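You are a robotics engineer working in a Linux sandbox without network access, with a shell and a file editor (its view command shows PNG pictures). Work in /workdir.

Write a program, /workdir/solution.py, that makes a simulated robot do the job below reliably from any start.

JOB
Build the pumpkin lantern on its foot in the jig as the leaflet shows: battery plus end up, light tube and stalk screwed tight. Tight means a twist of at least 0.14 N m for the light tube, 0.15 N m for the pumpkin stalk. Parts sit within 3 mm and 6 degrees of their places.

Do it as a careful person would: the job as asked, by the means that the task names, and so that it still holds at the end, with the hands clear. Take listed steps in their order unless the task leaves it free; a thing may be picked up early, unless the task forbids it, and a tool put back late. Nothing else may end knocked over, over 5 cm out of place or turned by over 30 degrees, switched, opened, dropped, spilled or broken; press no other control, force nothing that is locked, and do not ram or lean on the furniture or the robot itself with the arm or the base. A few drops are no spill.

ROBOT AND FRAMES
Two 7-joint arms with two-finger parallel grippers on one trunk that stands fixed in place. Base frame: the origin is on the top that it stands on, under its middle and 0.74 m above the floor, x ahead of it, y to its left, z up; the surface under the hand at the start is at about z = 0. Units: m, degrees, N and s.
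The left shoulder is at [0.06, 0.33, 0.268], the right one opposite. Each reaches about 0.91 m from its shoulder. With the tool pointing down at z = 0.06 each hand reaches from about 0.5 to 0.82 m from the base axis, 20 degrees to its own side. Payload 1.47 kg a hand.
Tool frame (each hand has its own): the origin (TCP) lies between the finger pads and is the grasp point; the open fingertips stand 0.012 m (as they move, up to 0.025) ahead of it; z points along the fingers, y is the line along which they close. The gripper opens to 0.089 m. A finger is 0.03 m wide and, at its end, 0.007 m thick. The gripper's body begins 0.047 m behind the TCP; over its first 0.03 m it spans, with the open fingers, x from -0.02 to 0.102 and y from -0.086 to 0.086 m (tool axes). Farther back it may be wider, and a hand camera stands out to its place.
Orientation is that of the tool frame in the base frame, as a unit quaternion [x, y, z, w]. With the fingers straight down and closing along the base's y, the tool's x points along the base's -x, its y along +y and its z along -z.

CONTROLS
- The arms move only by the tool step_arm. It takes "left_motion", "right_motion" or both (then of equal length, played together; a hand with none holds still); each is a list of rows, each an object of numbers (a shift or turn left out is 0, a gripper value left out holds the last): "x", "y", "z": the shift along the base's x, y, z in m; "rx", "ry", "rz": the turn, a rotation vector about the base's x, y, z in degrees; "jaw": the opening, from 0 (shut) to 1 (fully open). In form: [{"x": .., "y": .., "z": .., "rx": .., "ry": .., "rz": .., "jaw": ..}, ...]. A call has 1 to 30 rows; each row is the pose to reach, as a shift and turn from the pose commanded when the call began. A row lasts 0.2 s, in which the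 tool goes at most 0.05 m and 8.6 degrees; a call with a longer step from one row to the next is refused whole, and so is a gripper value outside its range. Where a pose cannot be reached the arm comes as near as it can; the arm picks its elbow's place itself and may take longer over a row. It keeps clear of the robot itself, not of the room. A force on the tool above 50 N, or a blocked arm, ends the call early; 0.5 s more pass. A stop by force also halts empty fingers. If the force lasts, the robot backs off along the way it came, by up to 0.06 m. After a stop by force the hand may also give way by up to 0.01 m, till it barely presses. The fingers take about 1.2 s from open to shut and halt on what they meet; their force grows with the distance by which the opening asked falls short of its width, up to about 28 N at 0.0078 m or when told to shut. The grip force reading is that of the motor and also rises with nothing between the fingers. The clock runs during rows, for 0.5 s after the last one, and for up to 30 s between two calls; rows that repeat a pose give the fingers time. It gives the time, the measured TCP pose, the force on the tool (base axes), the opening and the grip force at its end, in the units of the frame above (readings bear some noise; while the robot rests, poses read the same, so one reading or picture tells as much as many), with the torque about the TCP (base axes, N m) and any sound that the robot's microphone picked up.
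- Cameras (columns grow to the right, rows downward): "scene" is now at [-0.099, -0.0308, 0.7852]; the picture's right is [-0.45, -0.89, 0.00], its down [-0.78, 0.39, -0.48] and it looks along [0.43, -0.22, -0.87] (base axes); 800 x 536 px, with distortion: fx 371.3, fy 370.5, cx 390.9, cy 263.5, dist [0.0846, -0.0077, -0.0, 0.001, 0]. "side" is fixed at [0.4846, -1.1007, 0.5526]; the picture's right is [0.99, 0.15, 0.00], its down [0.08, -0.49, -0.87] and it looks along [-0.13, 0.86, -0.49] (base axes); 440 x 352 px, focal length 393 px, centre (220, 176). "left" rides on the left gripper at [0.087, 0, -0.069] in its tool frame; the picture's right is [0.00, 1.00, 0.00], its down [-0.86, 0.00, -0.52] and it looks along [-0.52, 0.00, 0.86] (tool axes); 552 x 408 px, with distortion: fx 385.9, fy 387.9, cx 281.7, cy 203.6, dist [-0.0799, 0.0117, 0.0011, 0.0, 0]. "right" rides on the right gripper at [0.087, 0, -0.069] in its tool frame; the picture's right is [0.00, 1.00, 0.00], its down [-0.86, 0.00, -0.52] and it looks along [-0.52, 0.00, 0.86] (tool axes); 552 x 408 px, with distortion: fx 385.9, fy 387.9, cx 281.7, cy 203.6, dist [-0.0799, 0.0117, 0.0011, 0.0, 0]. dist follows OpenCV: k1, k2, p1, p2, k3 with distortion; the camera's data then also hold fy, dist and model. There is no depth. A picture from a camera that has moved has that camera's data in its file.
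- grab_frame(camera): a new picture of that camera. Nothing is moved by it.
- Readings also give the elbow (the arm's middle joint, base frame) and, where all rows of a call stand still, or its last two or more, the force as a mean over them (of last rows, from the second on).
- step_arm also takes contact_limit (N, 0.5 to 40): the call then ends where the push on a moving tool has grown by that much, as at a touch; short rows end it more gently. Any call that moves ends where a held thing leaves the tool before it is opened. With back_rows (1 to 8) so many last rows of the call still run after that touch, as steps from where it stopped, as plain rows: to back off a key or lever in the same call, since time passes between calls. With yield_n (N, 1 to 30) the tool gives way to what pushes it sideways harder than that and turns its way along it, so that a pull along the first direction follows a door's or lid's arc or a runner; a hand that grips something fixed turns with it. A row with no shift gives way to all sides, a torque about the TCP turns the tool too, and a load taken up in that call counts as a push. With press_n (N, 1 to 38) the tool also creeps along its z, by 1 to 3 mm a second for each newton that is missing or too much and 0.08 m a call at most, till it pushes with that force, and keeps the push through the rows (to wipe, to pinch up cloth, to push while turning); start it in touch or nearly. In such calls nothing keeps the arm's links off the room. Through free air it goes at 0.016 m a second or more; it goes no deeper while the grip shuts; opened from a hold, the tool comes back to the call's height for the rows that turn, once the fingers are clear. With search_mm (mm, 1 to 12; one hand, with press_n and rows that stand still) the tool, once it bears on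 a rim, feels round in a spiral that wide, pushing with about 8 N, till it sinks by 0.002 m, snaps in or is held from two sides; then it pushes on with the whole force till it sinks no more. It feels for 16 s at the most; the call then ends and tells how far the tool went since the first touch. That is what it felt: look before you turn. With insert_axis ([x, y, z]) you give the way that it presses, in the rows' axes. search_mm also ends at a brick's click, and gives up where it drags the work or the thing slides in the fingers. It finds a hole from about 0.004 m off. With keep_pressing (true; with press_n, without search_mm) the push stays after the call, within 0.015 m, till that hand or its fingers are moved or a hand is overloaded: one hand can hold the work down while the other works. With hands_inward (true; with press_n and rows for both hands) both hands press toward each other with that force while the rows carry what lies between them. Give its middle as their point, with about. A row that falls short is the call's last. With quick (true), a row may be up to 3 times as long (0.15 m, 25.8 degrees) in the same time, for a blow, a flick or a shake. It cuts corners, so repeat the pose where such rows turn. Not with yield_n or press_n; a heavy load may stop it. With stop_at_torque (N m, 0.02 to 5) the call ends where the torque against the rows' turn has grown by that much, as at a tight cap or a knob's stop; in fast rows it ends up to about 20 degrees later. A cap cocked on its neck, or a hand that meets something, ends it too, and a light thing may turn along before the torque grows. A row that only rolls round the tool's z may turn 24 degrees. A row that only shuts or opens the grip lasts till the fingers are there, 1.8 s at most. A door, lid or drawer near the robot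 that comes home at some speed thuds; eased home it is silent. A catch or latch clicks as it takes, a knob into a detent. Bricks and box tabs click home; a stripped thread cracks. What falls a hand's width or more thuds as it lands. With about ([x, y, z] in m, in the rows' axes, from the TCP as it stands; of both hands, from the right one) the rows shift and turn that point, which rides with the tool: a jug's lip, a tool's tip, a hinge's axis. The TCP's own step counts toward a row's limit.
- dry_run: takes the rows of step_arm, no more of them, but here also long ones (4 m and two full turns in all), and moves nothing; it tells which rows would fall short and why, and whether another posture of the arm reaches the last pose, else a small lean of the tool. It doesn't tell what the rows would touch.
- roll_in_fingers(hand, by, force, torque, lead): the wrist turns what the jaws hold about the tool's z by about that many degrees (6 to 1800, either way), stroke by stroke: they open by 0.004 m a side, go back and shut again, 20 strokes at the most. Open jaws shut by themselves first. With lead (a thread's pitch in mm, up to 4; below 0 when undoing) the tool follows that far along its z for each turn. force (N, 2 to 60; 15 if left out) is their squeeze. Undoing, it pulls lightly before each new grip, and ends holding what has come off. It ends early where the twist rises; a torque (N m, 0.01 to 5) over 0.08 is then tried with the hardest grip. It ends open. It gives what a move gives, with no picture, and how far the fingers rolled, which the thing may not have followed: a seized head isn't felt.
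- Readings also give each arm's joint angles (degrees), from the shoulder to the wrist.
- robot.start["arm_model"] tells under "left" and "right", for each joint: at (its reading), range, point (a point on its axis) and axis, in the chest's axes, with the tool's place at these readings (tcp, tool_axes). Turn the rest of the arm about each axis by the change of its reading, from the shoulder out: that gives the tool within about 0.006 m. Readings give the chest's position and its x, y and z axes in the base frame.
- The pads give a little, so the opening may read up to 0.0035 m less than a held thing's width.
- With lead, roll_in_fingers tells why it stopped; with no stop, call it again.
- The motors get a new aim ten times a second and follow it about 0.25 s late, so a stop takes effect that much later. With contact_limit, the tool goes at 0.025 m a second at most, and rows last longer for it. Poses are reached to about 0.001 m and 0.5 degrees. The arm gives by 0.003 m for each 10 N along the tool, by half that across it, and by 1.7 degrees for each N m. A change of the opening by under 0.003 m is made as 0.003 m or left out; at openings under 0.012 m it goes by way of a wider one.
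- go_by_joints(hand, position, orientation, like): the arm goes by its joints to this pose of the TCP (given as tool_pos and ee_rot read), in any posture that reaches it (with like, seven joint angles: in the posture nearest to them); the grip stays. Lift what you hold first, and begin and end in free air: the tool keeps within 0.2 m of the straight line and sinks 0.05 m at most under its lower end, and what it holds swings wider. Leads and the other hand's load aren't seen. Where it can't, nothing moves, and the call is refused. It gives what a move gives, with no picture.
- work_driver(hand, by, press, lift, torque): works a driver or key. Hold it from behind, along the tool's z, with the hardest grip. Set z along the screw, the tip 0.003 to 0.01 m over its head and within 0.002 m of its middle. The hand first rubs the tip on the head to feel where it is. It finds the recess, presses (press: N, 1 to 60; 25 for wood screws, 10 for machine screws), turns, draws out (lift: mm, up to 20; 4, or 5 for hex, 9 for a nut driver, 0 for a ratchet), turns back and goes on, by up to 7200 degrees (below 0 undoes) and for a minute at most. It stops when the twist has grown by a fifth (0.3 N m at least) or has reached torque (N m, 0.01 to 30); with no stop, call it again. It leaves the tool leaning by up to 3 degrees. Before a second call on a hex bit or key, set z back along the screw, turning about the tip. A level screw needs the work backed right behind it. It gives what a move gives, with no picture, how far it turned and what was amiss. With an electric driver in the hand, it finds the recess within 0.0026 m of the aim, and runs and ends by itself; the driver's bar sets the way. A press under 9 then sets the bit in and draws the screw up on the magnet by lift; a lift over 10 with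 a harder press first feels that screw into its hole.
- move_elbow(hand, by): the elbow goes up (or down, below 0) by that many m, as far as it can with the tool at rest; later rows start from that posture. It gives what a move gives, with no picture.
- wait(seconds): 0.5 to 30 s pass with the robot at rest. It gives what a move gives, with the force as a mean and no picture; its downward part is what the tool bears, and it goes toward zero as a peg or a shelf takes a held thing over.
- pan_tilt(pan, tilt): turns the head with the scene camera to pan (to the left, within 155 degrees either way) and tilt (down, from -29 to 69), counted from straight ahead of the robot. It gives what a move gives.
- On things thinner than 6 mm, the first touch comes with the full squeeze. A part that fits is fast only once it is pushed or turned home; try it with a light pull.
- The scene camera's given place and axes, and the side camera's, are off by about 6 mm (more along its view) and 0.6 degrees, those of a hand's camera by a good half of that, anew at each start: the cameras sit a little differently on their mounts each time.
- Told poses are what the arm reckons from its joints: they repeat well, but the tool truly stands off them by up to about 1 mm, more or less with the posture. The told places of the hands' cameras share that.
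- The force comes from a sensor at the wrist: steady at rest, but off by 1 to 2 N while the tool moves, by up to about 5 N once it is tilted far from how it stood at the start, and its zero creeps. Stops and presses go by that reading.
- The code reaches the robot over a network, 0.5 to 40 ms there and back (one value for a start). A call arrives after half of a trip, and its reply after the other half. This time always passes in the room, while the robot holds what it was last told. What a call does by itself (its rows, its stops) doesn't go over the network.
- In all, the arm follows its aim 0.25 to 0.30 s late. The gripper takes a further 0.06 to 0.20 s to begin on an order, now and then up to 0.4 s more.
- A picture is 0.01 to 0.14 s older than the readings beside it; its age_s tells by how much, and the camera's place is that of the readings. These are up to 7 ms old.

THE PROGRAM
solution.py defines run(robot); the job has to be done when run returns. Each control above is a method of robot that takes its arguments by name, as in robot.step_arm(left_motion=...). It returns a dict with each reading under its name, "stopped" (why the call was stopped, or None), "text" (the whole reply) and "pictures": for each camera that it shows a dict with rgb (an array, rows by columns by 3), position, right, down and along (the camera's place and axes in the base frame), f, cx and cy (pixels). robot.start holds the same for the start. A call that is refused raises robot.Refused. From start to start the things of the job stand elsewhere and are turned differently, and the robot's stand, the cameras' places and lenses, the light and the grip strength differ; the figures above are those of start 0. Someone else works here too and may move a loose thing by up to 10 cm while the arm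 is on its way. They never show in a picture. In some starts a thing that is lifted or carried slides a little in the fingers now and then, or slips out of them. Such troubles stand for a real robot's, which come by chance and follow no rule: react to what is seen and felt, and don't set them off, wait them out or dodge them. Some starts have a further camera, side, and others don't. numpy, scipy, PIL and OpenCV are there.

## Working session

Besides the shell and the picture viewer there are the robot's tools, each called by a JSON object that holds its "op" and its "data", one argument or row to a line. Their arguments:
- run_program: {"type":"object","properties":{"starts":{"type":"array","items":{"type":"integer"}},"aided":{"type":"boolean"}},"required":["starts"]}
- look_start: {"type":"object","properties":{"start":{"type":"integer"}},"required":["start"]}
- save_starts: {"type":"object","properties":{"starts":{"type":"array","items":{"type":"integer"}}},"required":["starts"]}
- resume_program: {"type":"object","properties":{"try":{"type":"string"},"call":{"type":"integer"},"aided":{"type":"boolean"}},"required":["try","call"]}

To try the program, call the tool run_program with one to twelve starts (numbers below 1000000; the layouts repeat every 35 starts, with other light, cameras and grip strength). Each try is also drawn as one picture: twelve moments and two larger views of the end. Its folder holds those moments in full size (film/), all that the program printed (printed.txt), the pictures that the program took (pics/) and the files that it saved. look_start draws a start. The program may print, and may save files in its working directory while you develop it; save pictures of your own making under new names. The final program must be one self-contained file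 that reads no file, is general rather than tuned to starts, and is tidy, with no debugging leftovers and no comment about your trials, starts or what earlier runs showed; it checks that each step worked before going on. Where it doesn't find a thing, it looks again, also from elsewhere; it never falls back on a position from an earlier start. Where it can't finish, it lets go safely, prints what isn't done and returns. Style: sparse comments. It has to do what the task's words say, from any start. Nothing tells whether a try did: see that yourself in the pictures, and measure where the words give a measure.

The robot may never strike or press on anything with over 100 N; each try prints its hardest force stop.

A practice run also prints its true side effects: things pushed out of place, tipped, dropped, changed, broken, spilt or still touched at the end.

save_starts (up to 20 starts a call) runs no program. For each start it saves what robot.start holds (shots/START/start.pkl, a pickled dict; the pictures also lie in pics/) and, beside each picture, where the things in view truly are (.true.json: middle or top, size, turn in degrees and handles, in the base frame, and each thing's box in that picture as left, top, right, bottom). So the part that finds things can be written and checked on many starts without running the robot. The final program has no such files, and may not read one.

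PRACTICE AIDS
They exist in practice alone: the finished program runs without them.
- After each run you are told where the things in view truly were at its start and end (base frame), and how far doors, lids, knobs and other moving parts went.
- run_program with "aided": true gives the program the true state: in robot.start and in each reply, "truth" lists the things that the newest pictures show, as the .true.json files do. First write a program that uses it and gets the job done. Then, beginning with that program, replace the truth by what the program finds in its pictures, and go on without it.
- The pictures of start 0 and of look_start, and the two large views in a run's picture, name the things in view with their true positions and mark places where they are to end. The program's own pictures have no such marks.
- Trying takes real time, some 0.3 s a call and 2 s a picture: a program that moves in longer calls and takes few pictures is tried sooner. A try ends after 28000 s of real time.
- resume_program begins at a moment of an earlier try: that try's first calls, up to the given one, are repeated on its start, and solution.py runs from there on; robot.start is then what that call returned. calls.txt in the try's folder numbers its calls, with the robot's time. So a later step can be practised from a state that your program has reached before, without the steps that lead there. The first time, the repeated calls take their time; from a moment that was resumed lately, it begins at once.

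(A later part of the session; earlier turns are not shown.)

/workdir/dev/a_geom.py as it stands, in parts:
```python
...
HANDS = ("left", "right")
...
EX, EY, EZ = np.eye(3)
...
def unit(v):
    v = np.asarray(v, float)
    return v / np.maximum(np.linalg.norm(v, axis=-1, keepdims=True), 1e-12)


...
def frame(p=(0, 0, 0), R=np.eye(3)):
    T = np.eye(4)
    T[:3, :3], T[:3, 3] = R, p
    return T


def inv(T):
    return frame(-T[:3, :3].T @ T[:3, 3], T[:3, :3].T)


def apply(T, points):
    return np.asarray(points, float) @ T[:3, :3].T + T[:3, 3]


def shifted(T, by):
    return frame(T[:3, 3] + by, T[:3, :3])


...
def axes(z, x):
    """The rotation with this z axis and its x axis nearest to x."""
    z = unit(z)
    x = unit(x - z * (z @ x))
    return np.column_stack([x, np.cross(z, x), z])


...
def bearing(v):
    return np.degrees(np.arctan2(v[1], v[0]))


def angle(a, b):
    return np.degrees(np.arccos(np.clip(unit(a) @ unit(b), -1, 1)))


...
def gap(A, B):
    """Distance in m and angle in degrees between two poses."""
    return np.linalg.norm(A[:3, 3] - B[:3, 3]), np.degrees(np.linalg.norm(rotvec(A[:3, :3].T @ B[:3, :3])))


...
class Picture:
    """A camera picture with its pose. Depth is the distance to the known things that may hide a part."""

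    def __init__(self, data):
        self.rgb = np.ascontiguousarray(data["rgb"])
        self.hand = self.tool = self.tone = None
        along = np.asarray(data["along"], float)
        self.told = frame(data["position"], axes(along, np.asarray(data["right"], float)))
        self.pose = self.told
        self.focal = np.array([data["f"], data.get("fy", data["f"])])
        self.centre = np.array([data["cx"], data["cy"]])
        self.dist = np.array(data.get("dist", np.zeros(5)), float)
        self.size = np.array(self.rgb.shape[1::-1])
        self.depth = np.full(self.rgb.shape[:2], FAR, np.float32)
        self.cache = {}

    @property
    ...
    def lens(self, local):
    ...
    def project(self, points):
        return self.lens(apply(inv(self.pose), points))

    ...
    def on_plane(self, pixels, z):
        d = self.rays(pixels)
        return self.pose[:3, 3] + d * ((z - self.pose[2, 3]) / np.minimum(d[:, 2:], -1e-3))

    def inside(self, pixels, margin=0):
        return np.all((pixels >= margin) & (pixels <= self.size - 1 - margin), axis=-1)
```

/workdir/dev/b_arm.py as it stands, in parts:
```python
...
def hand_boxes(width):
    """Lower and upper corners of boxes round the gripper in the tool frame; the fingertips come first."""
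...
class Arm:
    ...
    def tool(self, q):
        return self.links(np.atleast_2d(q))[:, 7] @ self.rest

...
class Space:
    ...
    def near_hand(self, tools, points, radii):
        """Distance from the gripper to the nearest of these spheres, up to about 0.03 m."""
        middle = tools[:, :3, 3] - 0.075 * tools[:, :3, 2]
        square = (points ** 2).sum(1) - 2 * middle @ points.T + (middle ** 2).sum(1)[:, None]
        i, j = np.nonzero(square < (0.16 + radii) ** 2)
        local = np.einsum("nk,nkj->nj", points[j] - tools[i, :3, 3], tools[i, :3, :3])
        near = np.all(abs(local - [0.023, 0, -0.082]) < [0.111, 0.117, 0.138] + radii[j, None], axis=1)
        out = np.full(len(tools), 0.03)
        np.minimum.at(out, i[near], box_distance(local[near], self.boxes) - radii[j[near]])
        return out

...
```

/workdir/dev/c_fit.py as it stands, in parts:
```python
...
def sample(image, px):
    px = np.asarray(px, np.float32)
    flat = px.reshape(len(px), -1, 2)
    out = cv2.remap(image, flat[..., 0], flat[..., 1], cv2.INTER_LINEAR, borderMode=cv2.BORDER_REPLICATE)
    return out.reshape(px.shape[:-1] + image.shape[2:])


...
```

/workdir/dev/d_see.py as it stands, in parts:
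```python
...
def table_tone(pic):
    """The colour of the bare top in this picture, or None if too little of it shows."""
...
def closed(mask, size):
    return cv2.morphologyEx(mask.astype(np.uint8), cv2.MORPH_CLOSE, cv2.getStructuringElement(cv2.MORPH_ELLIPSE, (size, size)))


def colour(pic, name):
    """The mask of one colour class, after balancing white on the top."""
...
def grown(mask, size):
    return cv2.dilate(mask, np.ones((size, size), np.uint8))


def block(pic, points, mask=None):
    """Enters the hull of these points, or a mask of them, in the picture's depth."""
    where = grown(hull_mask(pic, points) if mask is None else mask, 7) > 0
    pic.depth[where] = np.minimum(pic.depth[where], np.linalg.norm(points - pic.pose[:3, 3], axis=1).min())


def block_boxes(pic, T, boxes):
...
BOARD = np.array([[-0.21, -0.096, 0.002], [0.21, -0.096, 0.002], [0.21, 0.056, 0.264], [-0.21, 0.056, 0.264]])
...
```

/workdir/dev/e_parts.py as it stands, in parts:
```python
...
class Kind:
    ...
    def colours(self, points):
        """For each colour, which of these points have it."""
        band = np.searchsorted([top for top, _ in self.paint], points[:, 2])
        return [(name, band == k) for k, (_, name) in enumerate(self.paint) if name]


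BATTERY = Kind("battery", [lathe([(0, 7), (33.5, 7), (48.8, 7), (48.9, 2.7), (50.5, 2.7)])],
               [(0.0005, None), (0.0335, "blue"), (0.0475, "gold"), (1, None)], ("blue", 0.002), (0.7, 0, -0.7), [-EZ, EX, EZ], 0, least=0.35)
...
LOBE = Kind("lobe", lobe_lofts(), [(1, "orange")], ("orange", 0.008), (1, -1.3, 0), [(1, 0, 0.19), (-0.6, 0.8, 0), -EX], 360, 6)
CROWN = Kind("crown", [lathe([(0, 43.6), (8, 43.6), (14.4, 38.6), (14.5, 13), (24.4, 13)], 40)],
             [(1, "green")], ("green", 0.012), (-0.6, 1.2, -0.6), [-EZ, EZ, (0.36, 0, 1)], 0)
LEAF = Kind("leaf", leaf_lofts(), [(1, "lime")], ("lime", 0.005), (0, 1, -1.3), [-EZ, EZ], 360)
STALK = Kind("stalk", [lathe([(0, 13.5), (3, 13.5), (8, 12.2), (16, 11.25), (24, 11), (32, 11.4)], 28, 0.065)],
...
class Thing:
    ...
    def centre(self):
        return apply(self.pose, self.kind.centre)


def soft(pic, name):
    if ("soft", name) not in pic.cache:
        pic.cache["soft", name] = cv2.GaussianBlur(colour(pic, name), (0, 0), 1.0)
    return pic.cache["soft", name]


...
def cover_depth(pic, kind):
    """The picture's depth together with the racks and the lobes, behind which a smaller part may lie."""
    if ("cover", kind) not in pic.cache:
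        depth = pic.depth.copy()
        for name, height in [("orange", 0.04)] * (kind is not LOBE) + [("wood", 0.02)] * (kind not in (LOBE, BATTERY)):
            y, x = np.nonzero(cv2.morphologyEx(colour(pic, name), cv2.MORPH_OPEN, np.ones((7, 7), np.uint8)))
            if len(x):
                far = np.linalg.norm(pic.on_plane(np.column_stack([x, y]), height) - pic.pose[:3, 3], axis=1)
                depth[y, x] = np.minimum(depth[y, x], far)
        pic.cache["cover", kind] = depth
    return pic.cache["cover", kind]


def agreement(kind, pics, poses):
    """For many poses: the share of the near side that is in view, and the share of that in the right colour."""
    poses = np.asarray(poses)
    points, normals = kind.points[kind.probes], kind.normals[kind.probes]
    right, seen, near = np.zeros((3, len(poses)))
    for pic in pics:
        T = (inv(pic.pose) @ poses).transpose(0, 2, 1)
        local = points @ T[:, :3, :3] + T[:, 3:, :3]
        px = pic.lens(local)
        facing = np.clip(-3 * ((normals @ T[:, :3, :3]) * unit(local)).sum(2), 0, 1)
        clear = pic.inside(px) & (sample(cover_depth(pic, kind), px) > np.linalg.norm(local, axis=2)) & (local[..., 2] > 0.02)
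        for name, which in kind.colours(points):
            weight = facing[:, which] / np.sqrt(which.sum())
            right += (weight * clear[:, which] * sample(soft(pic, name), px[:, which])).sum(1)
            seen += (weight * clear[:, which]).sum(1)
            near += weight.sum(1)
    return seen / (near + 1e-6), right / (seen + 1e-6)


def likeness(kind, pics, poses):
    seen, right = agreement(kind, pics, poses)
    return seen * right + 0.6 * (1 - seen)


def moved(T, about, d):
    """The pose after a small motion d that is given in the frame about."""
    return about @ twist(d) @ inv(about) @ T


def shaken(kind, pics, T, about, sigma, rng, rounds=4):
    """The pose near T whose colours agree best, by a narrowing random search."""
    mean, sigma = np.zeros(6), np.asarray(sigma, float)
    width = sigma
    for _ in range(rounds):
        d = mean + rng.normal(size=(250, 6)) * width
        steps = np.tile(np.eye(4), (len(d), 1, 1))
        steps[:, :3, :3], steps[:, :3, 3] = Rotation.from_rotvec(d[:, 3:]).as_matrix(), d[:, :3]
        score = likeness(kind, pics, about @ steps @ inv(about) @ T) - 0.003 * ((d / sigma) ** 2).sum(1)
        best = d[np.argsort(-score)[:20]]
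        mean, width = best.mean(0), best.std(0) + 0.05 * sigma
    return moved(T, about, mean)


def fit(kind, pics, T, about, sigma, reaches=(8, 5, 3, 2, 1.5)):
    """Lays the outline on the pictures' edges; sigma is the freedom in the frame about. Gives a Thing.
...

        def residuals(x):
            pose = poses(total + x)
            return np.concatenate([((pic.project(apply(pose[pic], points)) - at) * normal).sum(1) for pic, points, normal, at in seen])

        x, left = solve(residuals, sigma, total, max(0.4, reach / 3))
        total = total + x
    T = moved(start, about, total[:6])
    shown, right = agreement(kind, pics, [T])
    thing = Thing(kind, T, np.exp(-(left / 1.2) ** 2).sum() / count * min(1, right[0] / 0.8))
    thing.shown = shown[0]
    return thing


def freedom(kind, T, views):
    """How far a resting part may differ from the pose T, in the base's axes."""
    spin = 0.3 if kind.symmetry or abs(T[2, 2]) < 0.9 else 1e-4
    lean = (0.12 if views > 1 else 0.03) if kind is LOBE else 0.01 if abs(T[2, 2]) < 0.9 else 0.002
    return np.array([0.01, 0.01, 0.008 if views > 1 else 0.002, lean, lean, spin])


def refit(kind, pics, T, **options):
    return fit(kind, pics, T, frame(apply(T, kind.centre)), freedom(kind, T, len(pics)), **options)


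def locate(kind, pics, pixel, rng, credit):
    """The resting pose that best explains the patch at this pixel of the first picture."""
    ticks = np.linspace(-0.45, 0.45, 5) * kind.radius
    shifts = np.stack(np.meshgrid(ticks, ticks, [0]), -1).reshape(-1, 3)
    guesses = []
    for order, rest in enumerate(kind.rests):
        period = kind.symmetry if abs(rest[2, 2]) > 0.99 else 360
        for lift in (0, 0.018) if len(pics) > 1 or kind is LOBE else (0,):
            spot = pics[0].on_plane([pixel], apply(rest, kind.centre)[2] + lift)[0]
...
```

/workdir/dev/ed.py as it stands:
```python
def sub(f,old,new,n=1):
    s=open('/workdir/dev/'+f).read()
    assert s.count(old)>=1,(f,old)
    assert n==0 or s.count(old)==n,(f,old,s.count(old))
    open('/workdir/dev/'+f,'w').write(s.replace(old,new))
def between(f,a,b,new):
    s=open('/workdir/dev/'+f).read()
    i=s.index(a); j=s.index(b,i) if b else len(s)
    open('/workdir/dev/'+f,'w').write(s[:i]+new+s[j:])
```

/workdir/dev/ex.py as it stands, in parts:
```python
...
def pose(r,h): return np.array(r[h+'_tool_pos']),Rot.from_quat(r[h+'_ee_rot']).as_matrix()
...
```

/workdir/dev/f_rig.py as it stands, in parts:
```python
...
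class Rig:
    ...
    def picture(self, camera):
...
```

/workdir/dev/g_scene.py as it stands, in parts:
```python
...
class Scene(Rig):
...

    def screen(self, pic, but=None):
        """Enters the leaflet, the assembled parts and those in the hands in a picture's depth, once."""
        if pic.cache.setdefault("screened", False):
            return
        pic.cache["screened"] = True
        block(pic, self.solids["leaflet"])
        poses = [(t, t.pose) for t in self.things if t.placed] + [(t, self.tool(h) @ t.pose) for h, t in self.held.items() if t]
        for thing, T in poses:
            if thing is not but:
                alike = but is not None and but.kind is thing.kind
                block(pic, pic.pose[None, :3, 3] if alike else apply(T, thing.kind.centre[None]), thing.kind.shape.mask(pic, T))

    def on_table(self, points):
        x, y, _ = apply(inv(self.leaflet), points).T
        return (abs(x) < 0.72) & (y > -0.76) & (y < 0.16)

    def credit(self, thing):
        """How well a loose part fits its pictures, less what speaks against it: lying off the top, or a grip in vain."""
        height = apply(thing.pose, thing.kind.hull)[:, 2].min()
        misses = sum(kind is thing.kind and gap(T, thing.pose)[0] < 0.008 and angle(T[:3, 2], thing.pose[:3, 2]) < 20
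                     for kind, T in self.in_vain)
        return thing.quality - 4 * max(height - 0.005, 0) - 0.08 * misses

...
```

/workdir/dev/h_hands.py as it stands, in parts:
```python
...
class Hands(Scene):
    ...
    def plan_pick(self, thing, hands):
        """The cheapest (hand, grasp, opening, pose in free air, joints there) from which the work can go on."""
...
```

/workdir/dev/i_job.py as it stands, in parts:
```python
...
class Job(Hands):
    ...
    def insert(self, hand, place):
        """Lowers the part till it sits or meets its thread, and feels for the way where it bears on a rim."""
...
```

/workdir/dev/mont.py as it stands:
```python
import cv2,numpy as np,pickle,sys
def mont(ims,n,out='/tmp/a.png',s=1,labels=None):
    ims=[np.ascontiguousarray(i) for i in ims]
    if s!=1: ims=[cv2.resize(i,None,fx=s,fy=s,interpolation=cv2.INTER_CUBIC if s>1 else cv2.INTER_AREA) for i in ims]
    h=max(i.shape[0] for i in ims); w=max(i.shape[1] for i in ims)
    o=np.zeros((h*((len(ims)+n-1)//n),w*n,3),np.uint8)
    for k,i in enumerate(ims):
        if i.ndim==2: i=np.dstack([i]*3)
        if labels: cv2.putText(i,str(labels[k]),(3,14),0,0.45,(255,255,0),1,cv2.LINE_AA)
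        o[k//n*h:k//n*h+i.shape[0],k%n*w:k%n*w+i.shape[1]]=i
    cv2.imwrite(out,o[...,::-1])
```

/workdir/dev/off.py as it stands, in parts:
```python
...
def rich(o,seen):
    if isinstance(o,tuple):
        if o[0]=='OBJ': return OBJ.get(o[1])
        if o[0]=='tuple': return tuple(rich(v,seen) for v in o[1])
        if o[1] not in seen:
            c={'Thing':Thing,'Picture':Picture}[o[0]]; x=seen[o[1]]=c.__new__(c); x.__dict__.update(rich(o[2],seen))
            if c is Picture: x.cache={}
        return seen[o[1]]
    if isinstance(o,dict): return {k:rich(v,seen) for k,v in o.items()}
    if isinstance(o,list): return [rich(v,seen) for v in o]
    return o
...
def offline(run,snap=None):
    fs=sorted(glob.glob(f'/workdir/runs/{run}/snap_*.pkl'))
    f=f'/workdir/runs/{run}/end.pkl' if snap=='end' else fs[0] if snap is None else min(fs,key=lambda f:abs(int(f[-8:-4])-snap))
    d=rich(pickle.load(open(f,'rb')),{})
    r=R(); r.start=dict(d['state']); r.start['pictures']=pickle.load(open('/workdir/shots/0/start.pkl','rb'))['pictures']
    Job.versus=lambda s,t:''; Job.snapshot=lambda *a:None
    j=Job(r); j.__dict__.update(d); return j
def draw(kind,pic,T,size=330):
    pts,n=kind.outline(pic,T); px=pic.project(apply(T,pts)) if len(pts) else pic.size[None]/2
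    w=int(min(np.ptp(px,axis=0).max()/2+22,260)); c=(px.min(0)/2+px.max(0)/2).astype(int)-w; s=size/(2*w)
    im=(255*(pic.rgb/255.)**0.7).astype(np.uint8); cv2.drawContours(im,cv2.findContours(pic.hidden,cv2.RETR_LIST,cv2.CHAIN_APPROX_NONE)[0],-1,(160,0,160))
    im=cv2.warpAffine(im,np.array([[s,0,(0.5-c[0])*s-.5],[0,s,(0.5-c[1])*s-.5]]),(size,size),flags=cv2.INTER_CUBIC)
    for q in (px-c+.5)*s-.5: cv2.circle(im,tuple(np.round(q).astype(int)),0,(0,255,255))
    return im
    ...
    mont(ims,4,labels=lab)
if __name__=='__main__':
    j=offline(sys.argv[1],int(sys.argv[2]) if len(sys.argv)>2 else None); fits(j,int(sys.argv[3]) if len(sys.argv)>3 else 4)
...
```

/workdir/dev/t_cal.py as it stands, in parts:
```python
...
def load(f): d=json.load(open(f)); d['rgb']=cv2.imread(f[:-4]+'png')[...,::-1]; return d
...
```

View /tmp/a.png

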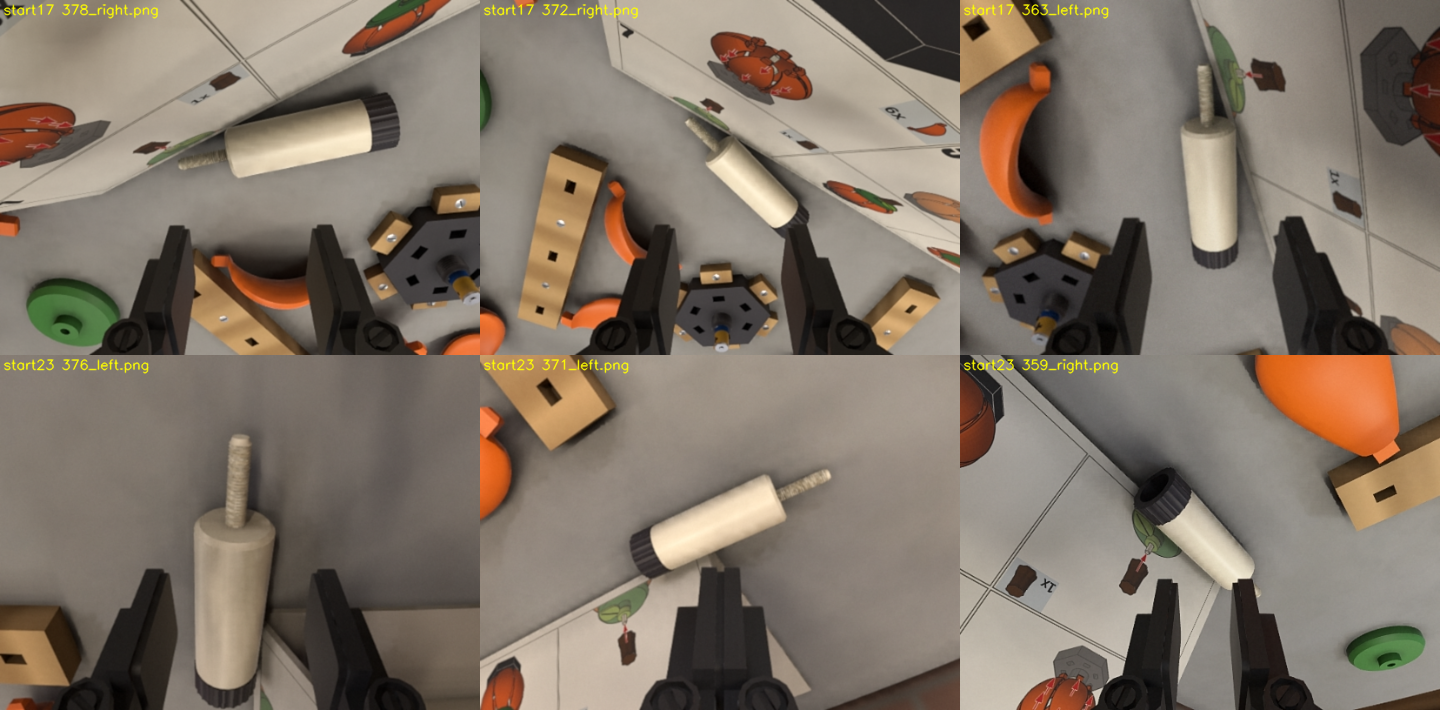

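```bash
cd /workdir/dev; mkdir -p /workdir/bak; tar czf /workdir/bak/dev_$(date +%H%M).tgz *.py; python3 - <<'E'
from ed import *
# memory
sub('b_arm.py','''        """Distance from the gripper to the nearest of these spheres, up to about 0.03 m."""
''','''        """Distance from the gripper to the nearest of these spheres, up to about 0.03 m."""
        if len(tools) > 100:
            return np.concatenate([self.near_hand(half, points, radii) for half in np.array_split(tools, 2)])
''')
# picture: fixed mask
sub('a_geom.py','self.hand = self.tool = self.tone = None','self.hand = self.tool = self.tone = self.fixed = None')
sub('a_geom.py','''        self.cache = {}
''','''        self.parts, self.cache = {}, {}
''')
sub('a_geom.py','''"""A camera picture with its pose. Depth is the distance to the known things that may hide a part."""''',
'''"""A camera picture with its pose. Depth is the distance to the known things that may hide a part;
    fixed masks the robot and the leaflet, and parts masks the assembled parts of each kind."""''')
between('g_scene.py','    def screen(self','    def on_table','''    def screen(self, pic, but=None):
        """Enters the leaflet, the assembled parts and those in the hands in a picture, once."""
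        if pic.fixed is not None:
            return
        slope = BOARD[3] - BOARD[0]
        face = frame(BOARD[0], axes(np.cross(EX, slope), EX))
        block_boxes(pic, self.leaflet @ face, np.array([[[-0.004, -0.003, -0.12], [0.424, np.linalg.norm(slope) + 0.008, -0.004]]]))
        pic.fixed = pic.hidden
        poses = [(t, t.pose) for t in self.things if t.placed] + [(t, self.tool(h) @ t.pose) for h, t in self.held.items() if t]
        for thing, T in poses:
            if thing is not but:
                mask = thing.kind.shape.mask(pic, T)
                block(pic, apply(T, thing.kind.centre[None]), mask)
                pic.parts[thing.kind.name] = pic.parts.get(thing.kind.name, 0) | grown(mask, 7)

''')
sub('e_parts.py','''"""The picture's depth together with the racks and the lobes, behind which a smaller part may lie."""
    if ("cover", kind) not in pic.cache:
        depth = pic.depth.copy()
''','''"""The picture's depth together with look-alikes, and the racks and lobes behind which a smaller part may lie."""
    if ("cover", kind) not in pic.cache:
        depth = np.where(pic.parts.get(kind.name, 0), np.float32(0), pic.depth)
''')
between('e_parts.py','def agreement','def moved','''def agreement(kind, pics, poses):
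    """For many poses: the share of the near side that is in view, the share of that in the right colour, and its area."""
    poses = np.asarray(poses)
    points, normals = kind.points[kind.probes], kind.normals[kind.probes]
    right, seen, near, area = np.zeros((4, len(poses)))
    for pic in pics:
        T = (inv(pic.pose) @ poses).transpose(0, 2, 1)
        local = points @ T[:, :3, :3] + T[:, 3:, :3]
        px = pic.lens(local)
        facing = np.maximum(-((normals @ T[:, :3, :3]) * unit(local)).sum(2), 0)
        clear = pic.inside(px) & (sample(cover_depth(pic, kind), px) > np.linalg.norm(local, axis=2)) & (local[..., 2] > 0.02)
        area += (facing * clear).mean(1) / len(pics)
        for name, which in kind.colours(points):
            weight = np.minimum(3 * facing[:, which], 1) / np.sqrt(which.sum())
            right += (weight * clear[:, which] * sample(soft(pic, name), px[:, which])).sum(1)
            seen += (weight * clear[:, which]).sum(1)
            near += weight.sum(1)
    return seen / (near + 1e-6), right / (seen + 1e-6), area


def likeness(kind, pics, poses):
    seen, right, _ = agreement(kind, pics, poses)
    return seen * right + 0.6 * (1 - seen)


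def support(kind, pics, poses):
    """Unlike the likeness, this grows with the area that a pose explains."""
    _, right, area = agreement(kind, pics, poses)
    return 3 * area * (2 * right - 1)


''')
sub('e_parts.py','def shaken(kind, pics, T, about, sigma, rng, rounds=4):','def shaken(kind, pics, T, about, sigma, rng, rounds=4, judge=likeness):')
sub('e_parts.py','score = likeness(kind, pics, about @ steps','score = judge(kind, pics, about @ steps')
sub('e_parts.py','shown, right = agreement(kind, pics, [T])','shown, right, _ = agreement(kind, pics, [T])')
between('e_parts.py','def freedom','def locate','''def freedom(kind, T, views):
    """How far a part at rest may differ from the pose T, in the base's axes."""
    askew = min(abs(angle(T[:3, 2], EZ) - angle(rest[:3, 2], EZ)) for rest in kind.rests) > 3
    spin = 0.3 if kind.symmetry or askew or abs(T[2, 2]) < 0.9 else 1e-4
    lean = (0.12 if views > 1 else 0.03) if kind is LOBE or askew else 0.01 if abs(T[2, 2]) < 0.9 else 0.002
    return np.array([0.01, 0.01, 0.008 if views > 1 else 0.002, lean, lean, spin])


def refit(kind, pics, T):
    thing = fit(kind, pics, T, frame(apply(T, kind.centre)), freedom(kind, T, len(pics)))
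    sunk = -apply(thing.pose, kind.shape.vertices)[:, 2].min()
    thing.pose = shifted(thing.pose, np.clip(sunk, 0, 0.002) * EZ)
    return thing


''')
open('e_parts.py','a').write('''

def locate_aloft(kind, pics, patch, rng):
    """The pose, at any height and in any attitude, that best explains this patch of the first picture."""
    middle = np.argwhere(patch).mean(0)[::-1]
    ray = np.vstack([pics[0].on_plane([middle], z) for z in np.arange(0.005, 0.18, 0.003)])
    match = 0
    for pic in pics[1:]:
        blur = 0.3 * kind.radius * pic.focal[0] / np.linalg.norm(ray.mean(0) - pic.pose[:3, 3])
        paint = colour(pic, kind.mark[0]) * (pic.fixed | pic.parts.get(kind.name, 0) == 0)
        match = match + sample(cv2.GaussianBlur(paint, (0, 0), blur), pic.project(ray)) * pic.inside(pic.project(ray))
    painted = kind.points[dict(kind.colours(kind.points))[kind.mark[0]]].mean(0)
    poses = np.array([frame(ray[match.argmax()] - R @ painted, R) for R in Rotation.random(1500, rng).as_matrix()])
    score, found = support(kind, pics, poses), []
    for _ in range(6):
        T = poses[score.argmax()]
        alike = poses[:, :3, 2] @ T[:3, 2] > 0.85
        score[alike & ((poses[:, :3, 0] @ T[:3, 0] > 0.8) | (kind.symmetry < 360))] = -9
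        sigma = np.repeat([kind.radius / 6, 0.25], 3)
        T = shaken(kind, pics, T, frame(apply(T, kind.centre)), sigma, rng, 5, support)
        found.append(fit(kind, pics, T, frame(apply(T, kind.centre)), sigma))
    return max(found, key=lambda t: t.quality + 0.1 * t.shown)
''')
sub('e_parts.py','(0, 1, -1.3), [-EZ, EZ], 360)','(0, 1, -1.3), [-EZ, (0.147, 0, 1)], 360)')
sub('g_scene.py','- 4 * max(height - 0.005, 0) -','- 4 * np.clip(height - 0.005, 0, 0.02) -')
E
cut -c1-180 ../runs/037_start18/log.txt | grep -n "leaf" | head -50; ls ../runs/037_start18/*.pkl ../runs/037_start33/snap*.pkl ../runs/037_start15/snap*.pkl ../runs/037_start19/snap*.pkl | sed 's/.*runs.//' | tr '\n' ' '; cat ../runs/037_start33/pics/$(ls ../runs/037_start33/pics | grep json | tail -1)
```

```text
30:[267] yaws [(' leaf', -39.0), (' tube', 0.0), (' foot', -90.0)] -89.9
140:[1061] yaws [(' leaf', -88.0), (' tube', -100.0), (' foot', -92.0)] -92.0
158:[1167] yaws [(' leaf', -88.0), (' tube', -100.0), (' foot', -92.0)] -91.9
160:[1167] === add leaf 2
161:[1182] pick leaf left q0.86 d1.3 a0.1 tilt0 w0.022 True [0.44 0.09 0.  ] [ 3.27 15.  ] | err [-0.25  1.23 -0.41] tilt 0/0
163:[1189] DROP leaf [0.42 0.12 0.14] [-0.  0.  0.]
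164:[1192] TROUBLE add the leaf slipped out of the left hand | call:1025 < jaw:1169 < cut:2316 < travel:1122 < hover:2027 < hover:2319 < bring:2034 < add:2188
165:[1192] === add leaf 1
166:[1227] pick leaf left q0.93 d0.9 a0.4 tilt35 w0.022 True [0.41 0.2  0.  ] [ 2.61 15.  ] | err [ 0.12 -0.32  0.82] tilt 0/0
168:[1234] DROP leaf [0.38 0.21 0.22] [-0.01 -0.    0.  ]
169:[1237] TROUBLE add the leaf slipped out of the left hand | call:1025 < jaw:1169 < cut:2316 < travel:1122 < hover:2027 < hover:2319 < bring:2034 < add:2188
170:[1237] === add leaf 1
171:[1257] pick leaf left q0.66 d0.4 a1.3 tilt0 w0.032 False [0.51 0.16 0.  ] [1.55 9.75] | err [-0.98 -0.25 -1.61] tilt 180/173
173:[1266] held leaf left ['l'] q0.91 s1.00 [-0.18 -0.22  1.29] [ 0.06 -7.23 -3.39] | err [-1.16 -1.34 -1.42] tilt 173/173
174:[1283] pick leaf left q0.69 d0.2 a0.2 tilt0 w0.032 False [ 0.31 -0.11  0.  ] [ 2.17 15.  ] | err [-1.33 -0.06 -0.9 ] tilt 180/173
176:[1292] held leaf left ['l'] q0.89 s1.00 [ 0.14 -0.28  1.58] [ 0.18 -6.89 -3.  ] | err [-0.92 -0.94 -0.32] tilt 173/173
177:[1309] pick leaf left q0.64 d52.7 a180.0 tilt180 w0.022 True [ 0.31 -0.11  0.  ] [-215.43 -230.43] | err [-2.42  0.68 -4.41] tilt 180/173
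178:[1310] TROUBLE add no way was found to grip the leaf | pick:1697 < fetch:1974 < add:2187
179:[1310] === add leaf 2
180:[1322] pick leaf right q0.65 d1.0 a1.1 tilt0 w0.022 True [ 0.31 -0.11  0.  ] [ 2.55 15.  ] | err [-1.77  0.11 -0.15] tilt 0/173
184:[1329] === add leaf 2
185:[1338] pick leaf right q0.60 d51.9 a180.0 tilt180 w0.022 True [ 0.31 -0.11  0.  ] [-213.85 -228.85] | err [-0.93  0.22 -2.85] tilt 180/173
187:[1370] TROUBLE add no way was found to grip the leaf | pick:1697 < fetch:1974 < add:2187
188:[1370] === add leaf 2
189:[1381] pick leaf left q0.67 d51.3 a180.0 tilt180 w0.022 True [ 0.33 -0.16  0.  ] [-213.38 -228.38] | err [-1.25  1.05 -2.4 ] tilt 180/173
190:[1388] pick leaf left q0.54 d1.3 a0.1 tilt0 w0.032 False [ 0.33 -0.17  0.  ] [ 1.71 15.  ] | err [-1.4   0.22 -1.43] tilt 180/173
192:[1397] held leaf left ['l'] q0.84 s1.00 [ 0.29 -0.17  1.15] [-0.38 -7.01 -4.63] | err [-1.27 -0.24 -0.59] tilt 173/173
193:[1404] held leaf left ['l', 'r'] q0.88 s0.76 [ 0.19 -0.2   1.24] [-2.68 -7.13 -4.48] | err [-1.27 -0.42 -0.72] tilt 172/173
194:[1424] pick leaf right q0.61 d43.5 a179.8 tilt180 w0.032 False [ 0.31 -0.11  0.01] [-206.32 -221.32] | err [-0.03 -0.8   4.05] tilt 0/173
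195:[1431] pick leaf right q0.68 d2.5 a0.3 tilt0 w0.022 True [ 0.31 -0.11  0.  ] [ 4.57 15.  ] | err [-1.29 -0.87  1.87] tilt 0/173
197:[1442] held leaf right ['r'] q0.55 s0.90 [ 0.47  0.73 -0.45] [-0.25  0.39 -0.72] | err [-1.5   0.65  2.27] tilt 0/173
198:[1449] held leaf right ['r', 'l'] q0.49 s0.67 [ 0.31  0.98 -0.16] [-0.21 -0.09 -1.24] | err [-1.36  0.88  1.92] tilt 0/173
202:[1477] yaws [(' leaf', -79.0), (' tube', -97.0), (' foot', -89.0)] -92.0
203:[1477] review [('lobe', 0.76), ('battery', 1.0), ('lobe', 0.63), ('lobe', 0.91), ('lobe', 1.0), ('lobe', 1.0), ('lobe', 0.9), ('crown', 0.91), ('leaf', 0.86)]
037_start15/snap_0091.pkl 037_start15/snap_0167.pkl 037_start15/snap_0335.pkl 037_start15/snap_0487.pkl 037_start15/snap_0511.pkl 037_start15/snap_0704.pkl 037_start15/snap_0755.pkl 037_start15/snap_0798.pkl 037_start15/snap_1167.pkl 037_start15/snap_1201.pkl 037_start15/snap_1270.pkl 037_start15/snap_1332.pkl 037_start15/snap_1416.pkl 037_start15/snap_1481.pkl 037_start15/snap_1548.pkl 037_start15/snap_1615.pkl 037_start15/snap_1686.pkl 037_start18/end.pkl 037_start18/snap_0100.pkl 037_start18/snap_0163.pkl 037_start18/snap_0205.pkl 037_start18/snap_0316.pkl 037_start18/snap_0322.pkl 037_start18/snap_0385.pkl 037_start18/snap_0665.pkl 037_start18/snap_0717.pkl 037_start18/snap_1084.pkl 037_start18/snap_1122.pkl 037_start18/snap_1192.pkl 037_start18/snap_1237.pkl 037_start18/snap_1310.pkl 037_start18/snap_1328.pkl 037_start18/snap_1370.pkl 037_start18/snap_1500.pkl 037_start18/snap_1715.pkl 037_start18/snap_1848.pkl 037_start18/snap_1891.pkl 037_start18/snap_2034.pkl 037_start18/snap_2078.pkl 037_start18/snap_2278.pkl 037_start18/snap_2460.pkl 037_start18/snap_2640.pkl 037_start18/snap_2759.pkl 037_start18/snap_2838.pkl 037_start18/snap_3017.pkl 037_start18/step_0000.pkl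 037_start18/step_0075.pkl 037_start18/step_0100.pkl 037_start18/step_0163.pkl 037_start18/step_0205.pkl 037_start18/step_0267.pkl 037_start18/step_0316.pkl 037_start18/step_0322.pkl 037_start18/step_0385.pkl 037_start18/step_0619.pkl 037_start18/step_0665.pkl 037_start18/step_0717.pkl 037_start18/step_0768.pkl 037_start18/step_0837.pkl 037_start18/step_0888.pkl 037_start18/step_0941.pkl 037_start18/step_0995.pkl 037_start18/step_1061.pkl 037_start18/step_1084.pkl 037_start18/step_1122.pkl 037_start18/step_1167.pkl 037_start18/step_1192.pkl 037_start18/step_1237.pkl 037_start18/step_1310.pkl 037_start18/step_1329.pkl 037_start18/step_1370.pkl 037_start18/step_1477.pkl 037_start18/step_1500.pkl 037_start18/step_1715.pkl 037_start18/step_1891.pkl 037_start18/step_2078.pkl 037_start18/step_2278.pkl 037_start18/step_2460.pkl 037_start18/step_2640.pkl 037_start18/step_2838.pkl 037_start19/snap_0108.pkl 037_start19/snap_0166.pkl 037_start19/snap_0318.pkl 037_start19/snap_0393.pkl 037_start19/snap_0425.pkl 037_start19/snap_0776.pkl 037_start19/snap_0792.pkl 037_start19/snap_0794.pkl 037_start19/snap_0833.pkl 037_start19/snap_0900.pkl 037_start19/snap_0921.pkl 037_start19/snap_0958.pkl 037_start19/snap_1203.pkl 037_start19/snap_1265.pkl 037_start19/snap_1323.pkl 037_start19/snap_1383.pkl 037_start19/snap_1436.pkl 037_start19/snap_1492.pkl 037_start19/snap_1544.pkl 037_start19/snap_1597.pkl 037_start19/snap_1651.pkl 037_start33/snap_0084.pkl 037_start33/snap_0146.pkl 037_start33/snap_0177.pkl 037_start33/snap_0357.pkl 037_start33/snap_0437.pkl 037_start33/snap_0710.pkl 037_start33/snap_0731.pkl 037_start33/snap_0773.pkl 037_start33/snap_1006.pkl 037_start33/snap_1048.pkl 037_start33/snap_1098.pkl 037_start33/snap_1149.pkl 037_start33/snap_1237.pkl 037_start33/snap_1319.pkl 037_start33/snap_1405.pkl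 037_start33/snap_1505.pkl 037_start33/snap_1605.pkl 037_start33/snap_1694.pkl 037_start33/snap_1787.pkl 037_start33/snap_1880.pkl 037_start33/snap_1973.pkl {"position": [0.7091, 0.4436, 0.3999], "right": [0.1749, -0.9846, 0.0056], "down": [-0.913, -0.16, 0.3754], "along": [-0.3688, -0.0708, -0.9268], "f": 385.9, "cx": 281.7, "cy": 203.6, "fy": 387.9, "dist": [-0.0799, 0.0117, 0.0011, 0.0, 0], "model": "radial", "age_s": 0.041}
```

```bash
cd /workdir/dev; python3 - <<'E'
from ed import *
sub('off.py',"if c is Picture: x.cache={}","if c is Picture: x.cache={}; x.__dict__.setdefault('parts',{}); x.__dict__.setdefault('fixed',x.hidden)")
sub('off.py',"if __name__=='__main__':",'''def runpic(j,run,n,width=0.0):
    import json
    f=glob.glob(f'/workdir/runs/{run}/pics/{n:03d}_*.png')[0]; d=json.load(open(f[:-3]+'json')); d['rgb']=cv2.imread(f)[...,::-1]; h=f[:-4].split('_')[-1]
    p=Picture(d); p.hand=h; p.tool=p.told@inv(j.camera[h]); p.pose=p.told@j.mount[h]; block_boxes(p,p.tool,hand_boxes(width)[:6])
    t=table_tone(p); u=np.median(j.tones[h],0); p.tone=u/u[1]*(u if t is None else t)[1]; return p
def runpics(run,t0,t1):
    ts={int(l.split()[0]):float(l.split()[1]) for l in open(f'/workdir/runs/{run}/calls.txt') if l[0].isdigit()}
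    ns=sorted(int(os.path.basename(f).split('_')[0]) for f in glob.glob(f'/workdir/runs/{run}/pics/*.png'))
    return [n for n in ns if t0<=ts.get(n,-1)<=t1]
if __name__=='__main__':''')
E
cat > /tmp/t.py <<'E'
import sys; sys.path.insert(0,'/workdir/dev')
from off import *
for t in (1310,1370,1500):
    j=offline('037_start18',t)
    for tag,tt,kind,pics,T,*_ in j.LOG:
        if tag=='pick' and kind is LEAF:
            for P in (pics,pics[:1],pics[1:]):
                for p in P: p.cache={}
                px=P[0].project(apply(T,kind.centre)); out=[]
                for r in (0,1):
                    keep=LEAF.rests; LEAF.rests=keep[r:r+1]; u=locate(LEAF,P,px,j.rng,j.credit); LEAF.rests=keep
                    out.append(f'{u.quality:.2f} z{apply(u.pose,kind.shape.vertices)[:,2].min()*1000:.1f}')
                print(round(tt),len(P),'slant',[round(angle(p.pose[:3,2],-EZ)) for p in P],out)
E
python3 /tmp/t.py; head -3 ../runs/037_start33/calls.txt;  grep -h "DROP\|TROUBLE" ../runs/037_start{33,15,19,21}/log.txt | cut -c1-100 | grep -A2 "DROP crown\|DROP batt"
```

```text
1227 2 slant [65, 28] ['0.92 z0.8', '0.50 z0.0']
1227 1 slant [65] ['0.92 z0.7', '0.33 z0.0']
1227 1 slant [28] ['0.96 z-0.0', '0.78 z-0.7']
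1257 2 slant [31, 28] ['0.59 z1.6', '0.79 z0.0']
1257 1 slant [31] ['0.67 z0.2', '0.86 z0.0']
1257 1 slant [28] ['0.57 z0.0', '0.88 z-0.4']
1283 2 slant [31, 27] ['0.65 z3.8', '0.81 z0.0']
1283 1 slant [31] ['0.65 z-0.0', '0.85 z-0.2']
1283 1 slant [27] ['0.73 z0.3', '0.90 z0.0']
1309 2 slant [31, 27] ['0.59 z1.9', '0.80 z0.0']
1309 1 slant [31] ['0.53 z0.0', '0.75 z0.0']
1309 1 slant [27] ['0.72 z0.0', '0.87 z0.0']
1283 2 slant [31, 27] ['0.64 z4.1', '0.81 z0.0']
1283 1 slant [31] ['0.64 z-0.0', '0.84 z-0.1']
1283 1 slant [27] ['0.73 z0.0', '0.90 z-0.5']
1309 2 slant [31, 27] ['0.59 z-0.0', '0.80 z0.0']
1309 1 slant [31] ['0.54 z-0.0', '0.76 z0.0']
1309 1 slant [27] ['0.72 z-0.0', '0.86 z0.0']
1322 2 slant [31, 28] ['0.63 z0.0', '0.74 z-0.1']
1322 1 slant [31] ['0.58 z-0.0', '0.74 z0.0']
1322 1 slant [28] ['0.70 z0.0', '0.82 z0.0']
1338 2 slant [32, 28] ['0.55 z5.1', '0.67 z0.4']
1338 1 slant [32] ['0.57 z0.0', '0.68 z0.0']
1338 1 slant [28] ['0.66 z-0.0', '0.87 z0.0']
1424 2 slant [31, 28] ['0.61 z3.0', '0.71 z1.5']
1424 1 slant [31] ['0.70 z0.4', '0.92 z-0.0']
1424 1 slant [28] ['0.69 z0.7', '0.91 z0.0']
1431 2 slant [31, 31] ['0.68 z0.9', '0.85 z0.0']
1431 1 slant [31] ['0.65 z-0.0', '0.90 z0.0']
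1431 1 slant [31] ['0.69 z0.1', '0.92 z-0.1']
1 0.1 s grab_frame
2 2.1 s go_by_joints
3 3.6 s go_by_joints
[81] DROP battery [0.39 0.15 0.15] [-0.01  0.    0.  ]
[84] TROUBLE add the battery slipped out of the left hand | call:1025 < jaw:1169 < cut:2316 < travel
[144] DROP battery [0.4  0.07 0.22] [-0.01  0.02 -0.  ]
[146] TROUBLE add the battery slipped out of the right hand | call:1025 < jaw:1169 < cut:2316 < trav
[177] TROUBLE add no way was found to grip the battery | pick:1697 < fetch:1974 < add:2187
--
[1235] DROP crown [0.32 0.19 0.22] [-0.01 -0.   -0.  ]
[1237] TROUBLE add the crown slipped out of the left hand | call:1025 < jaw:1169 < cut:2316 < travel
[1319] TROUBLE add no loose crown was found | fetch:1973 < add:2187
--
[89] DROP battery [0.45 0.05 0.14] [-0.01 -0.01  0.  ]
[91] TROUBLE add the battery slipped out of the left hand | call:1025 < jaw:1169 < cut:2316 < travel
[165] DROP battery [0.41 0.11 0.16] [-0.01 -0.01 -0.  ]
[167] TROUBLE add the battery slipped out of the right hand | call:1025 < jaw:1169 < cut:2316 < trav
[335] TROUBLE add the battery could not be taken in a way that serves | fetch:1982 < add:2187
--
[1164] DROP crown [0.26 0.   0.19] [ 0.01 -0.01  0.  ]
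[1167] TROUBLE add the crown slipped out of the right hand | call:1025 < jaw:1169 < cut:2316 < trave
[1199] DROP crown [ 0.33 -0.1   0.24] [-0.01 -0.01 -0.  ]
[1201] TROUBLE add the crown slipped out of the right hand | call:1025 < jaw:1169 < cut:2316 < trave
[1270] TROUBLE add no loose crown was found | fetch:1973 < add:2187
--
[105] DROP battery [0.14 0.11 0.14] [ 0.02 -0.01  0.  ]
[108] TROUBLE add the battery slipped out of the right hand | call:1025 < jaw:1169 < cut:2316 < trav
[163] DROP battery [ 0.37 -0.13  0.18] [ 0. -0. -0.]
[166] TROUBLE add the battery slipped out of the left hand | call:1025 < jaw:1169 < cut:2316 < trave
[315] DROP light tube [ 0.37 -0.19  0.18] [ 0.   -0.01 -0.  ]
--
[1200] DROP crown [ 0.38 -0.19  0.24] [-0.02 -0.01 -0.  ]
[1203] TROUBLE add the crown slipped out of the right hand | call:1025 < jaw:1169 < cut:2316 < trave
[1265] TROUBLE add no loose crown was found | fetch:1973 < add:2187
--
[97] DROP battery [ 0.37 -0.19  0.14] [ 0.01 -0.   -0.  ]
[99] TROUBLE add the battery slipped out of the right hand | call:1025 < jaw:1169 < cut:2316 < trave
[155] TROUBLE add no way was found to grip the battery | pick:1697 < fetch:1974 < add:2187
--
[339] DROP battery [ 0.41 -0.11  0.16] [-0.01 -0.02 -0.  ]
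[342] TROUBLE add the battery slipped out of the left hand | call:1025 < jaw:1169 < cut:2316 < trave
[469] TROUBLE add the battery slipped out of the left hand | call:1025 < line:1166 < insert:2063 < a
```

```bash
cd /workdir/dev; cat > /tmp/t.py <<'E'
import sys; sys.path.insert(0,'/workdir/dev')
from off import *
import time
ims=[];lab=[]
for run,t0,t1,kind in (('037_start33',1237,1405,CROWN),('037_start15',1201,1332,CROWN),('037_start19',1203,1323,CROWN),('037_start21',469,600,BATTERY)):
    j=offline(run,t1); P=[runpic(j,run,n) for n in runpics(run,t0,t1)]
    top=apply(j.foot['left'],(0,0,0.12 if kind is CROWN else 0.04))
    P=[p for p in P if p.inside(p.project(top),70)]
    for p in P: j.screen(p)
    P.sort(key=lambda p:-(colour(p,kind.mark[0])*(p.fixed==0)).sum())
    print(run,len(P),[(round(np.linalg.norm(p.pose[:3,3]-top),2),round(bearing(p.pose[:3,3]-top)),round(angle(p.pose[:3,3]-top,EZ))) for p in P])
    a=P[0]; b=max(P[1:6],key=lambda p:min(angle(p.pose[:3,3]-top,a.pose[:3,3]-top),45)); pics=[a,b]
    free=closed((colour(a,kind.mark[0])>0)&(a.fixed==0),3); _,labels,st,_=cv2.connectedComponentsWithStats(free)
    inner=cv2.distanceTransform(free,cv2.DIST_L2,3); px=cv2.minMaxLoc(inner)[3]
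    t=time.time(); u=locate_aloft(kind,pics,labels==labels[px[1],px[0]],j.rng)
    print('  ',u.quality,u.shown,apply(inv(j.foot['left']),u.centre())*1000,angle(u.pose[:3,2],EZ),time.time()-t)
    for p in pics: ims.append(draw(kind,p,u.pose)); lab.append(run)
    j.things.append(u); pl=j.plan_pick(u,HANDS); print('   plan',pl and (pl[0],pl[1].final,pl[1].width))
mont(ims,4,labels=lab)
E
python3 /tmp/t.py; tail -3 ../runs/037_start21/log.txt
```

```text
037_start33 6 [(np.float64(0.35), 158, 26), (np.float64(0.47), -56, 50), (np.float64(0.38), -142, 61), (np.float64(0.25), -85, 26), (np.float64(0.42), -53, 55), (np.float64(0.22), -78, 13)]
   0.08677120339425769 0.4574139301568519 [-37.84  79.22   8.35] 80.47317751984829 1.5158493518829346
   plan None
037_start15 5 [(np.float64(0.24), -138, 27), (np.float64(0.37), 146, 40), (np.float64(0.28), -18, 7), (np.float64(0.38), 30, 43), (np.float64(0.24), -18, 26)]
   0.9834979850750387 0.45826268859440766 [-142.22 -154.94   -1.52] 178.60558411581133 1.4902396202087402
   plan None
037_start19 3 [(np.float64(0.39), -88, 43), (np.float64(0.21), -169, 13), (np.float64(0.24), 151, 26)]
   0.17267933030515398 0.5797444816893739 [-116.58   50.49   19.31] 82.53281942896984 1.5900132656097412
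   plan None
037_start21 2 [(np.float64(0.19), 166, 26), (np.float64(0.53), 141, 47)]
   0.3684256516318759 0.9999997713260055 [33.26 36.89 11.2 ] 42.766584598659556 0.8921322822570801
   plan None
[734] TROUBLE add no loose battery was found | fetch:1973 < add:2187
[737] cpu 118.459293798 wall 2786.4240770339966 780.6164481639862 MB 392
[737] TROUBLE run None | 
```

View /tmp/a.png

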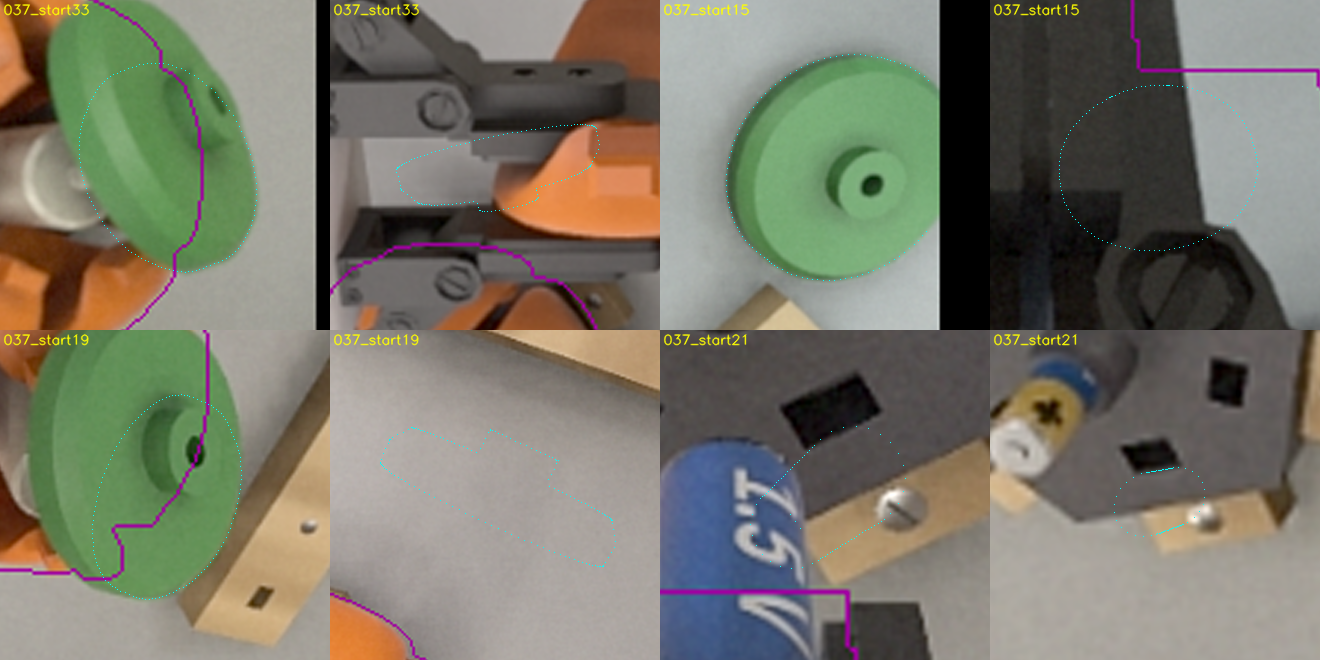

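```bash
cd /workdir/dev; cat > /tmp/t.py <<'E'
import sys; sys.path.insert(0,'/workdir/dev')
from off import *
import time
ims=[];lab=[]
for run,t0,t1,kind in (('037_start33',1237,1605,CROWN),('037_start15',1203,1548,CROWN),('037_start19',1203,1544,CROWN),('037_start21',472,700,BATTERY)):
    j=offline(run,t1); top=apply(j.foot['left'],(0,0,0.12 if kind is CROWN else 0.04)); P=[]
    for n in runpics(run,t0,t1):
        p=runpic(j,run,n); p.n=n
        if p.inside(p.project(top),60) and not any(gap(p.pose,q.pose)[0]<0.05 for q in P): P.append(p)
    for p in P[:6]: ims.append(cv2.resize(p.rgb,(276,204))); lab.append(f'{run[9:]} {p.n}')
    while len(ims)%6: ims.append(np.zeros((204,276,3),np.uint8)); lab.append('')
mont(ims,6,labels=lab)
E
python3 /tmp/t.py
```

```text
(no output)
```

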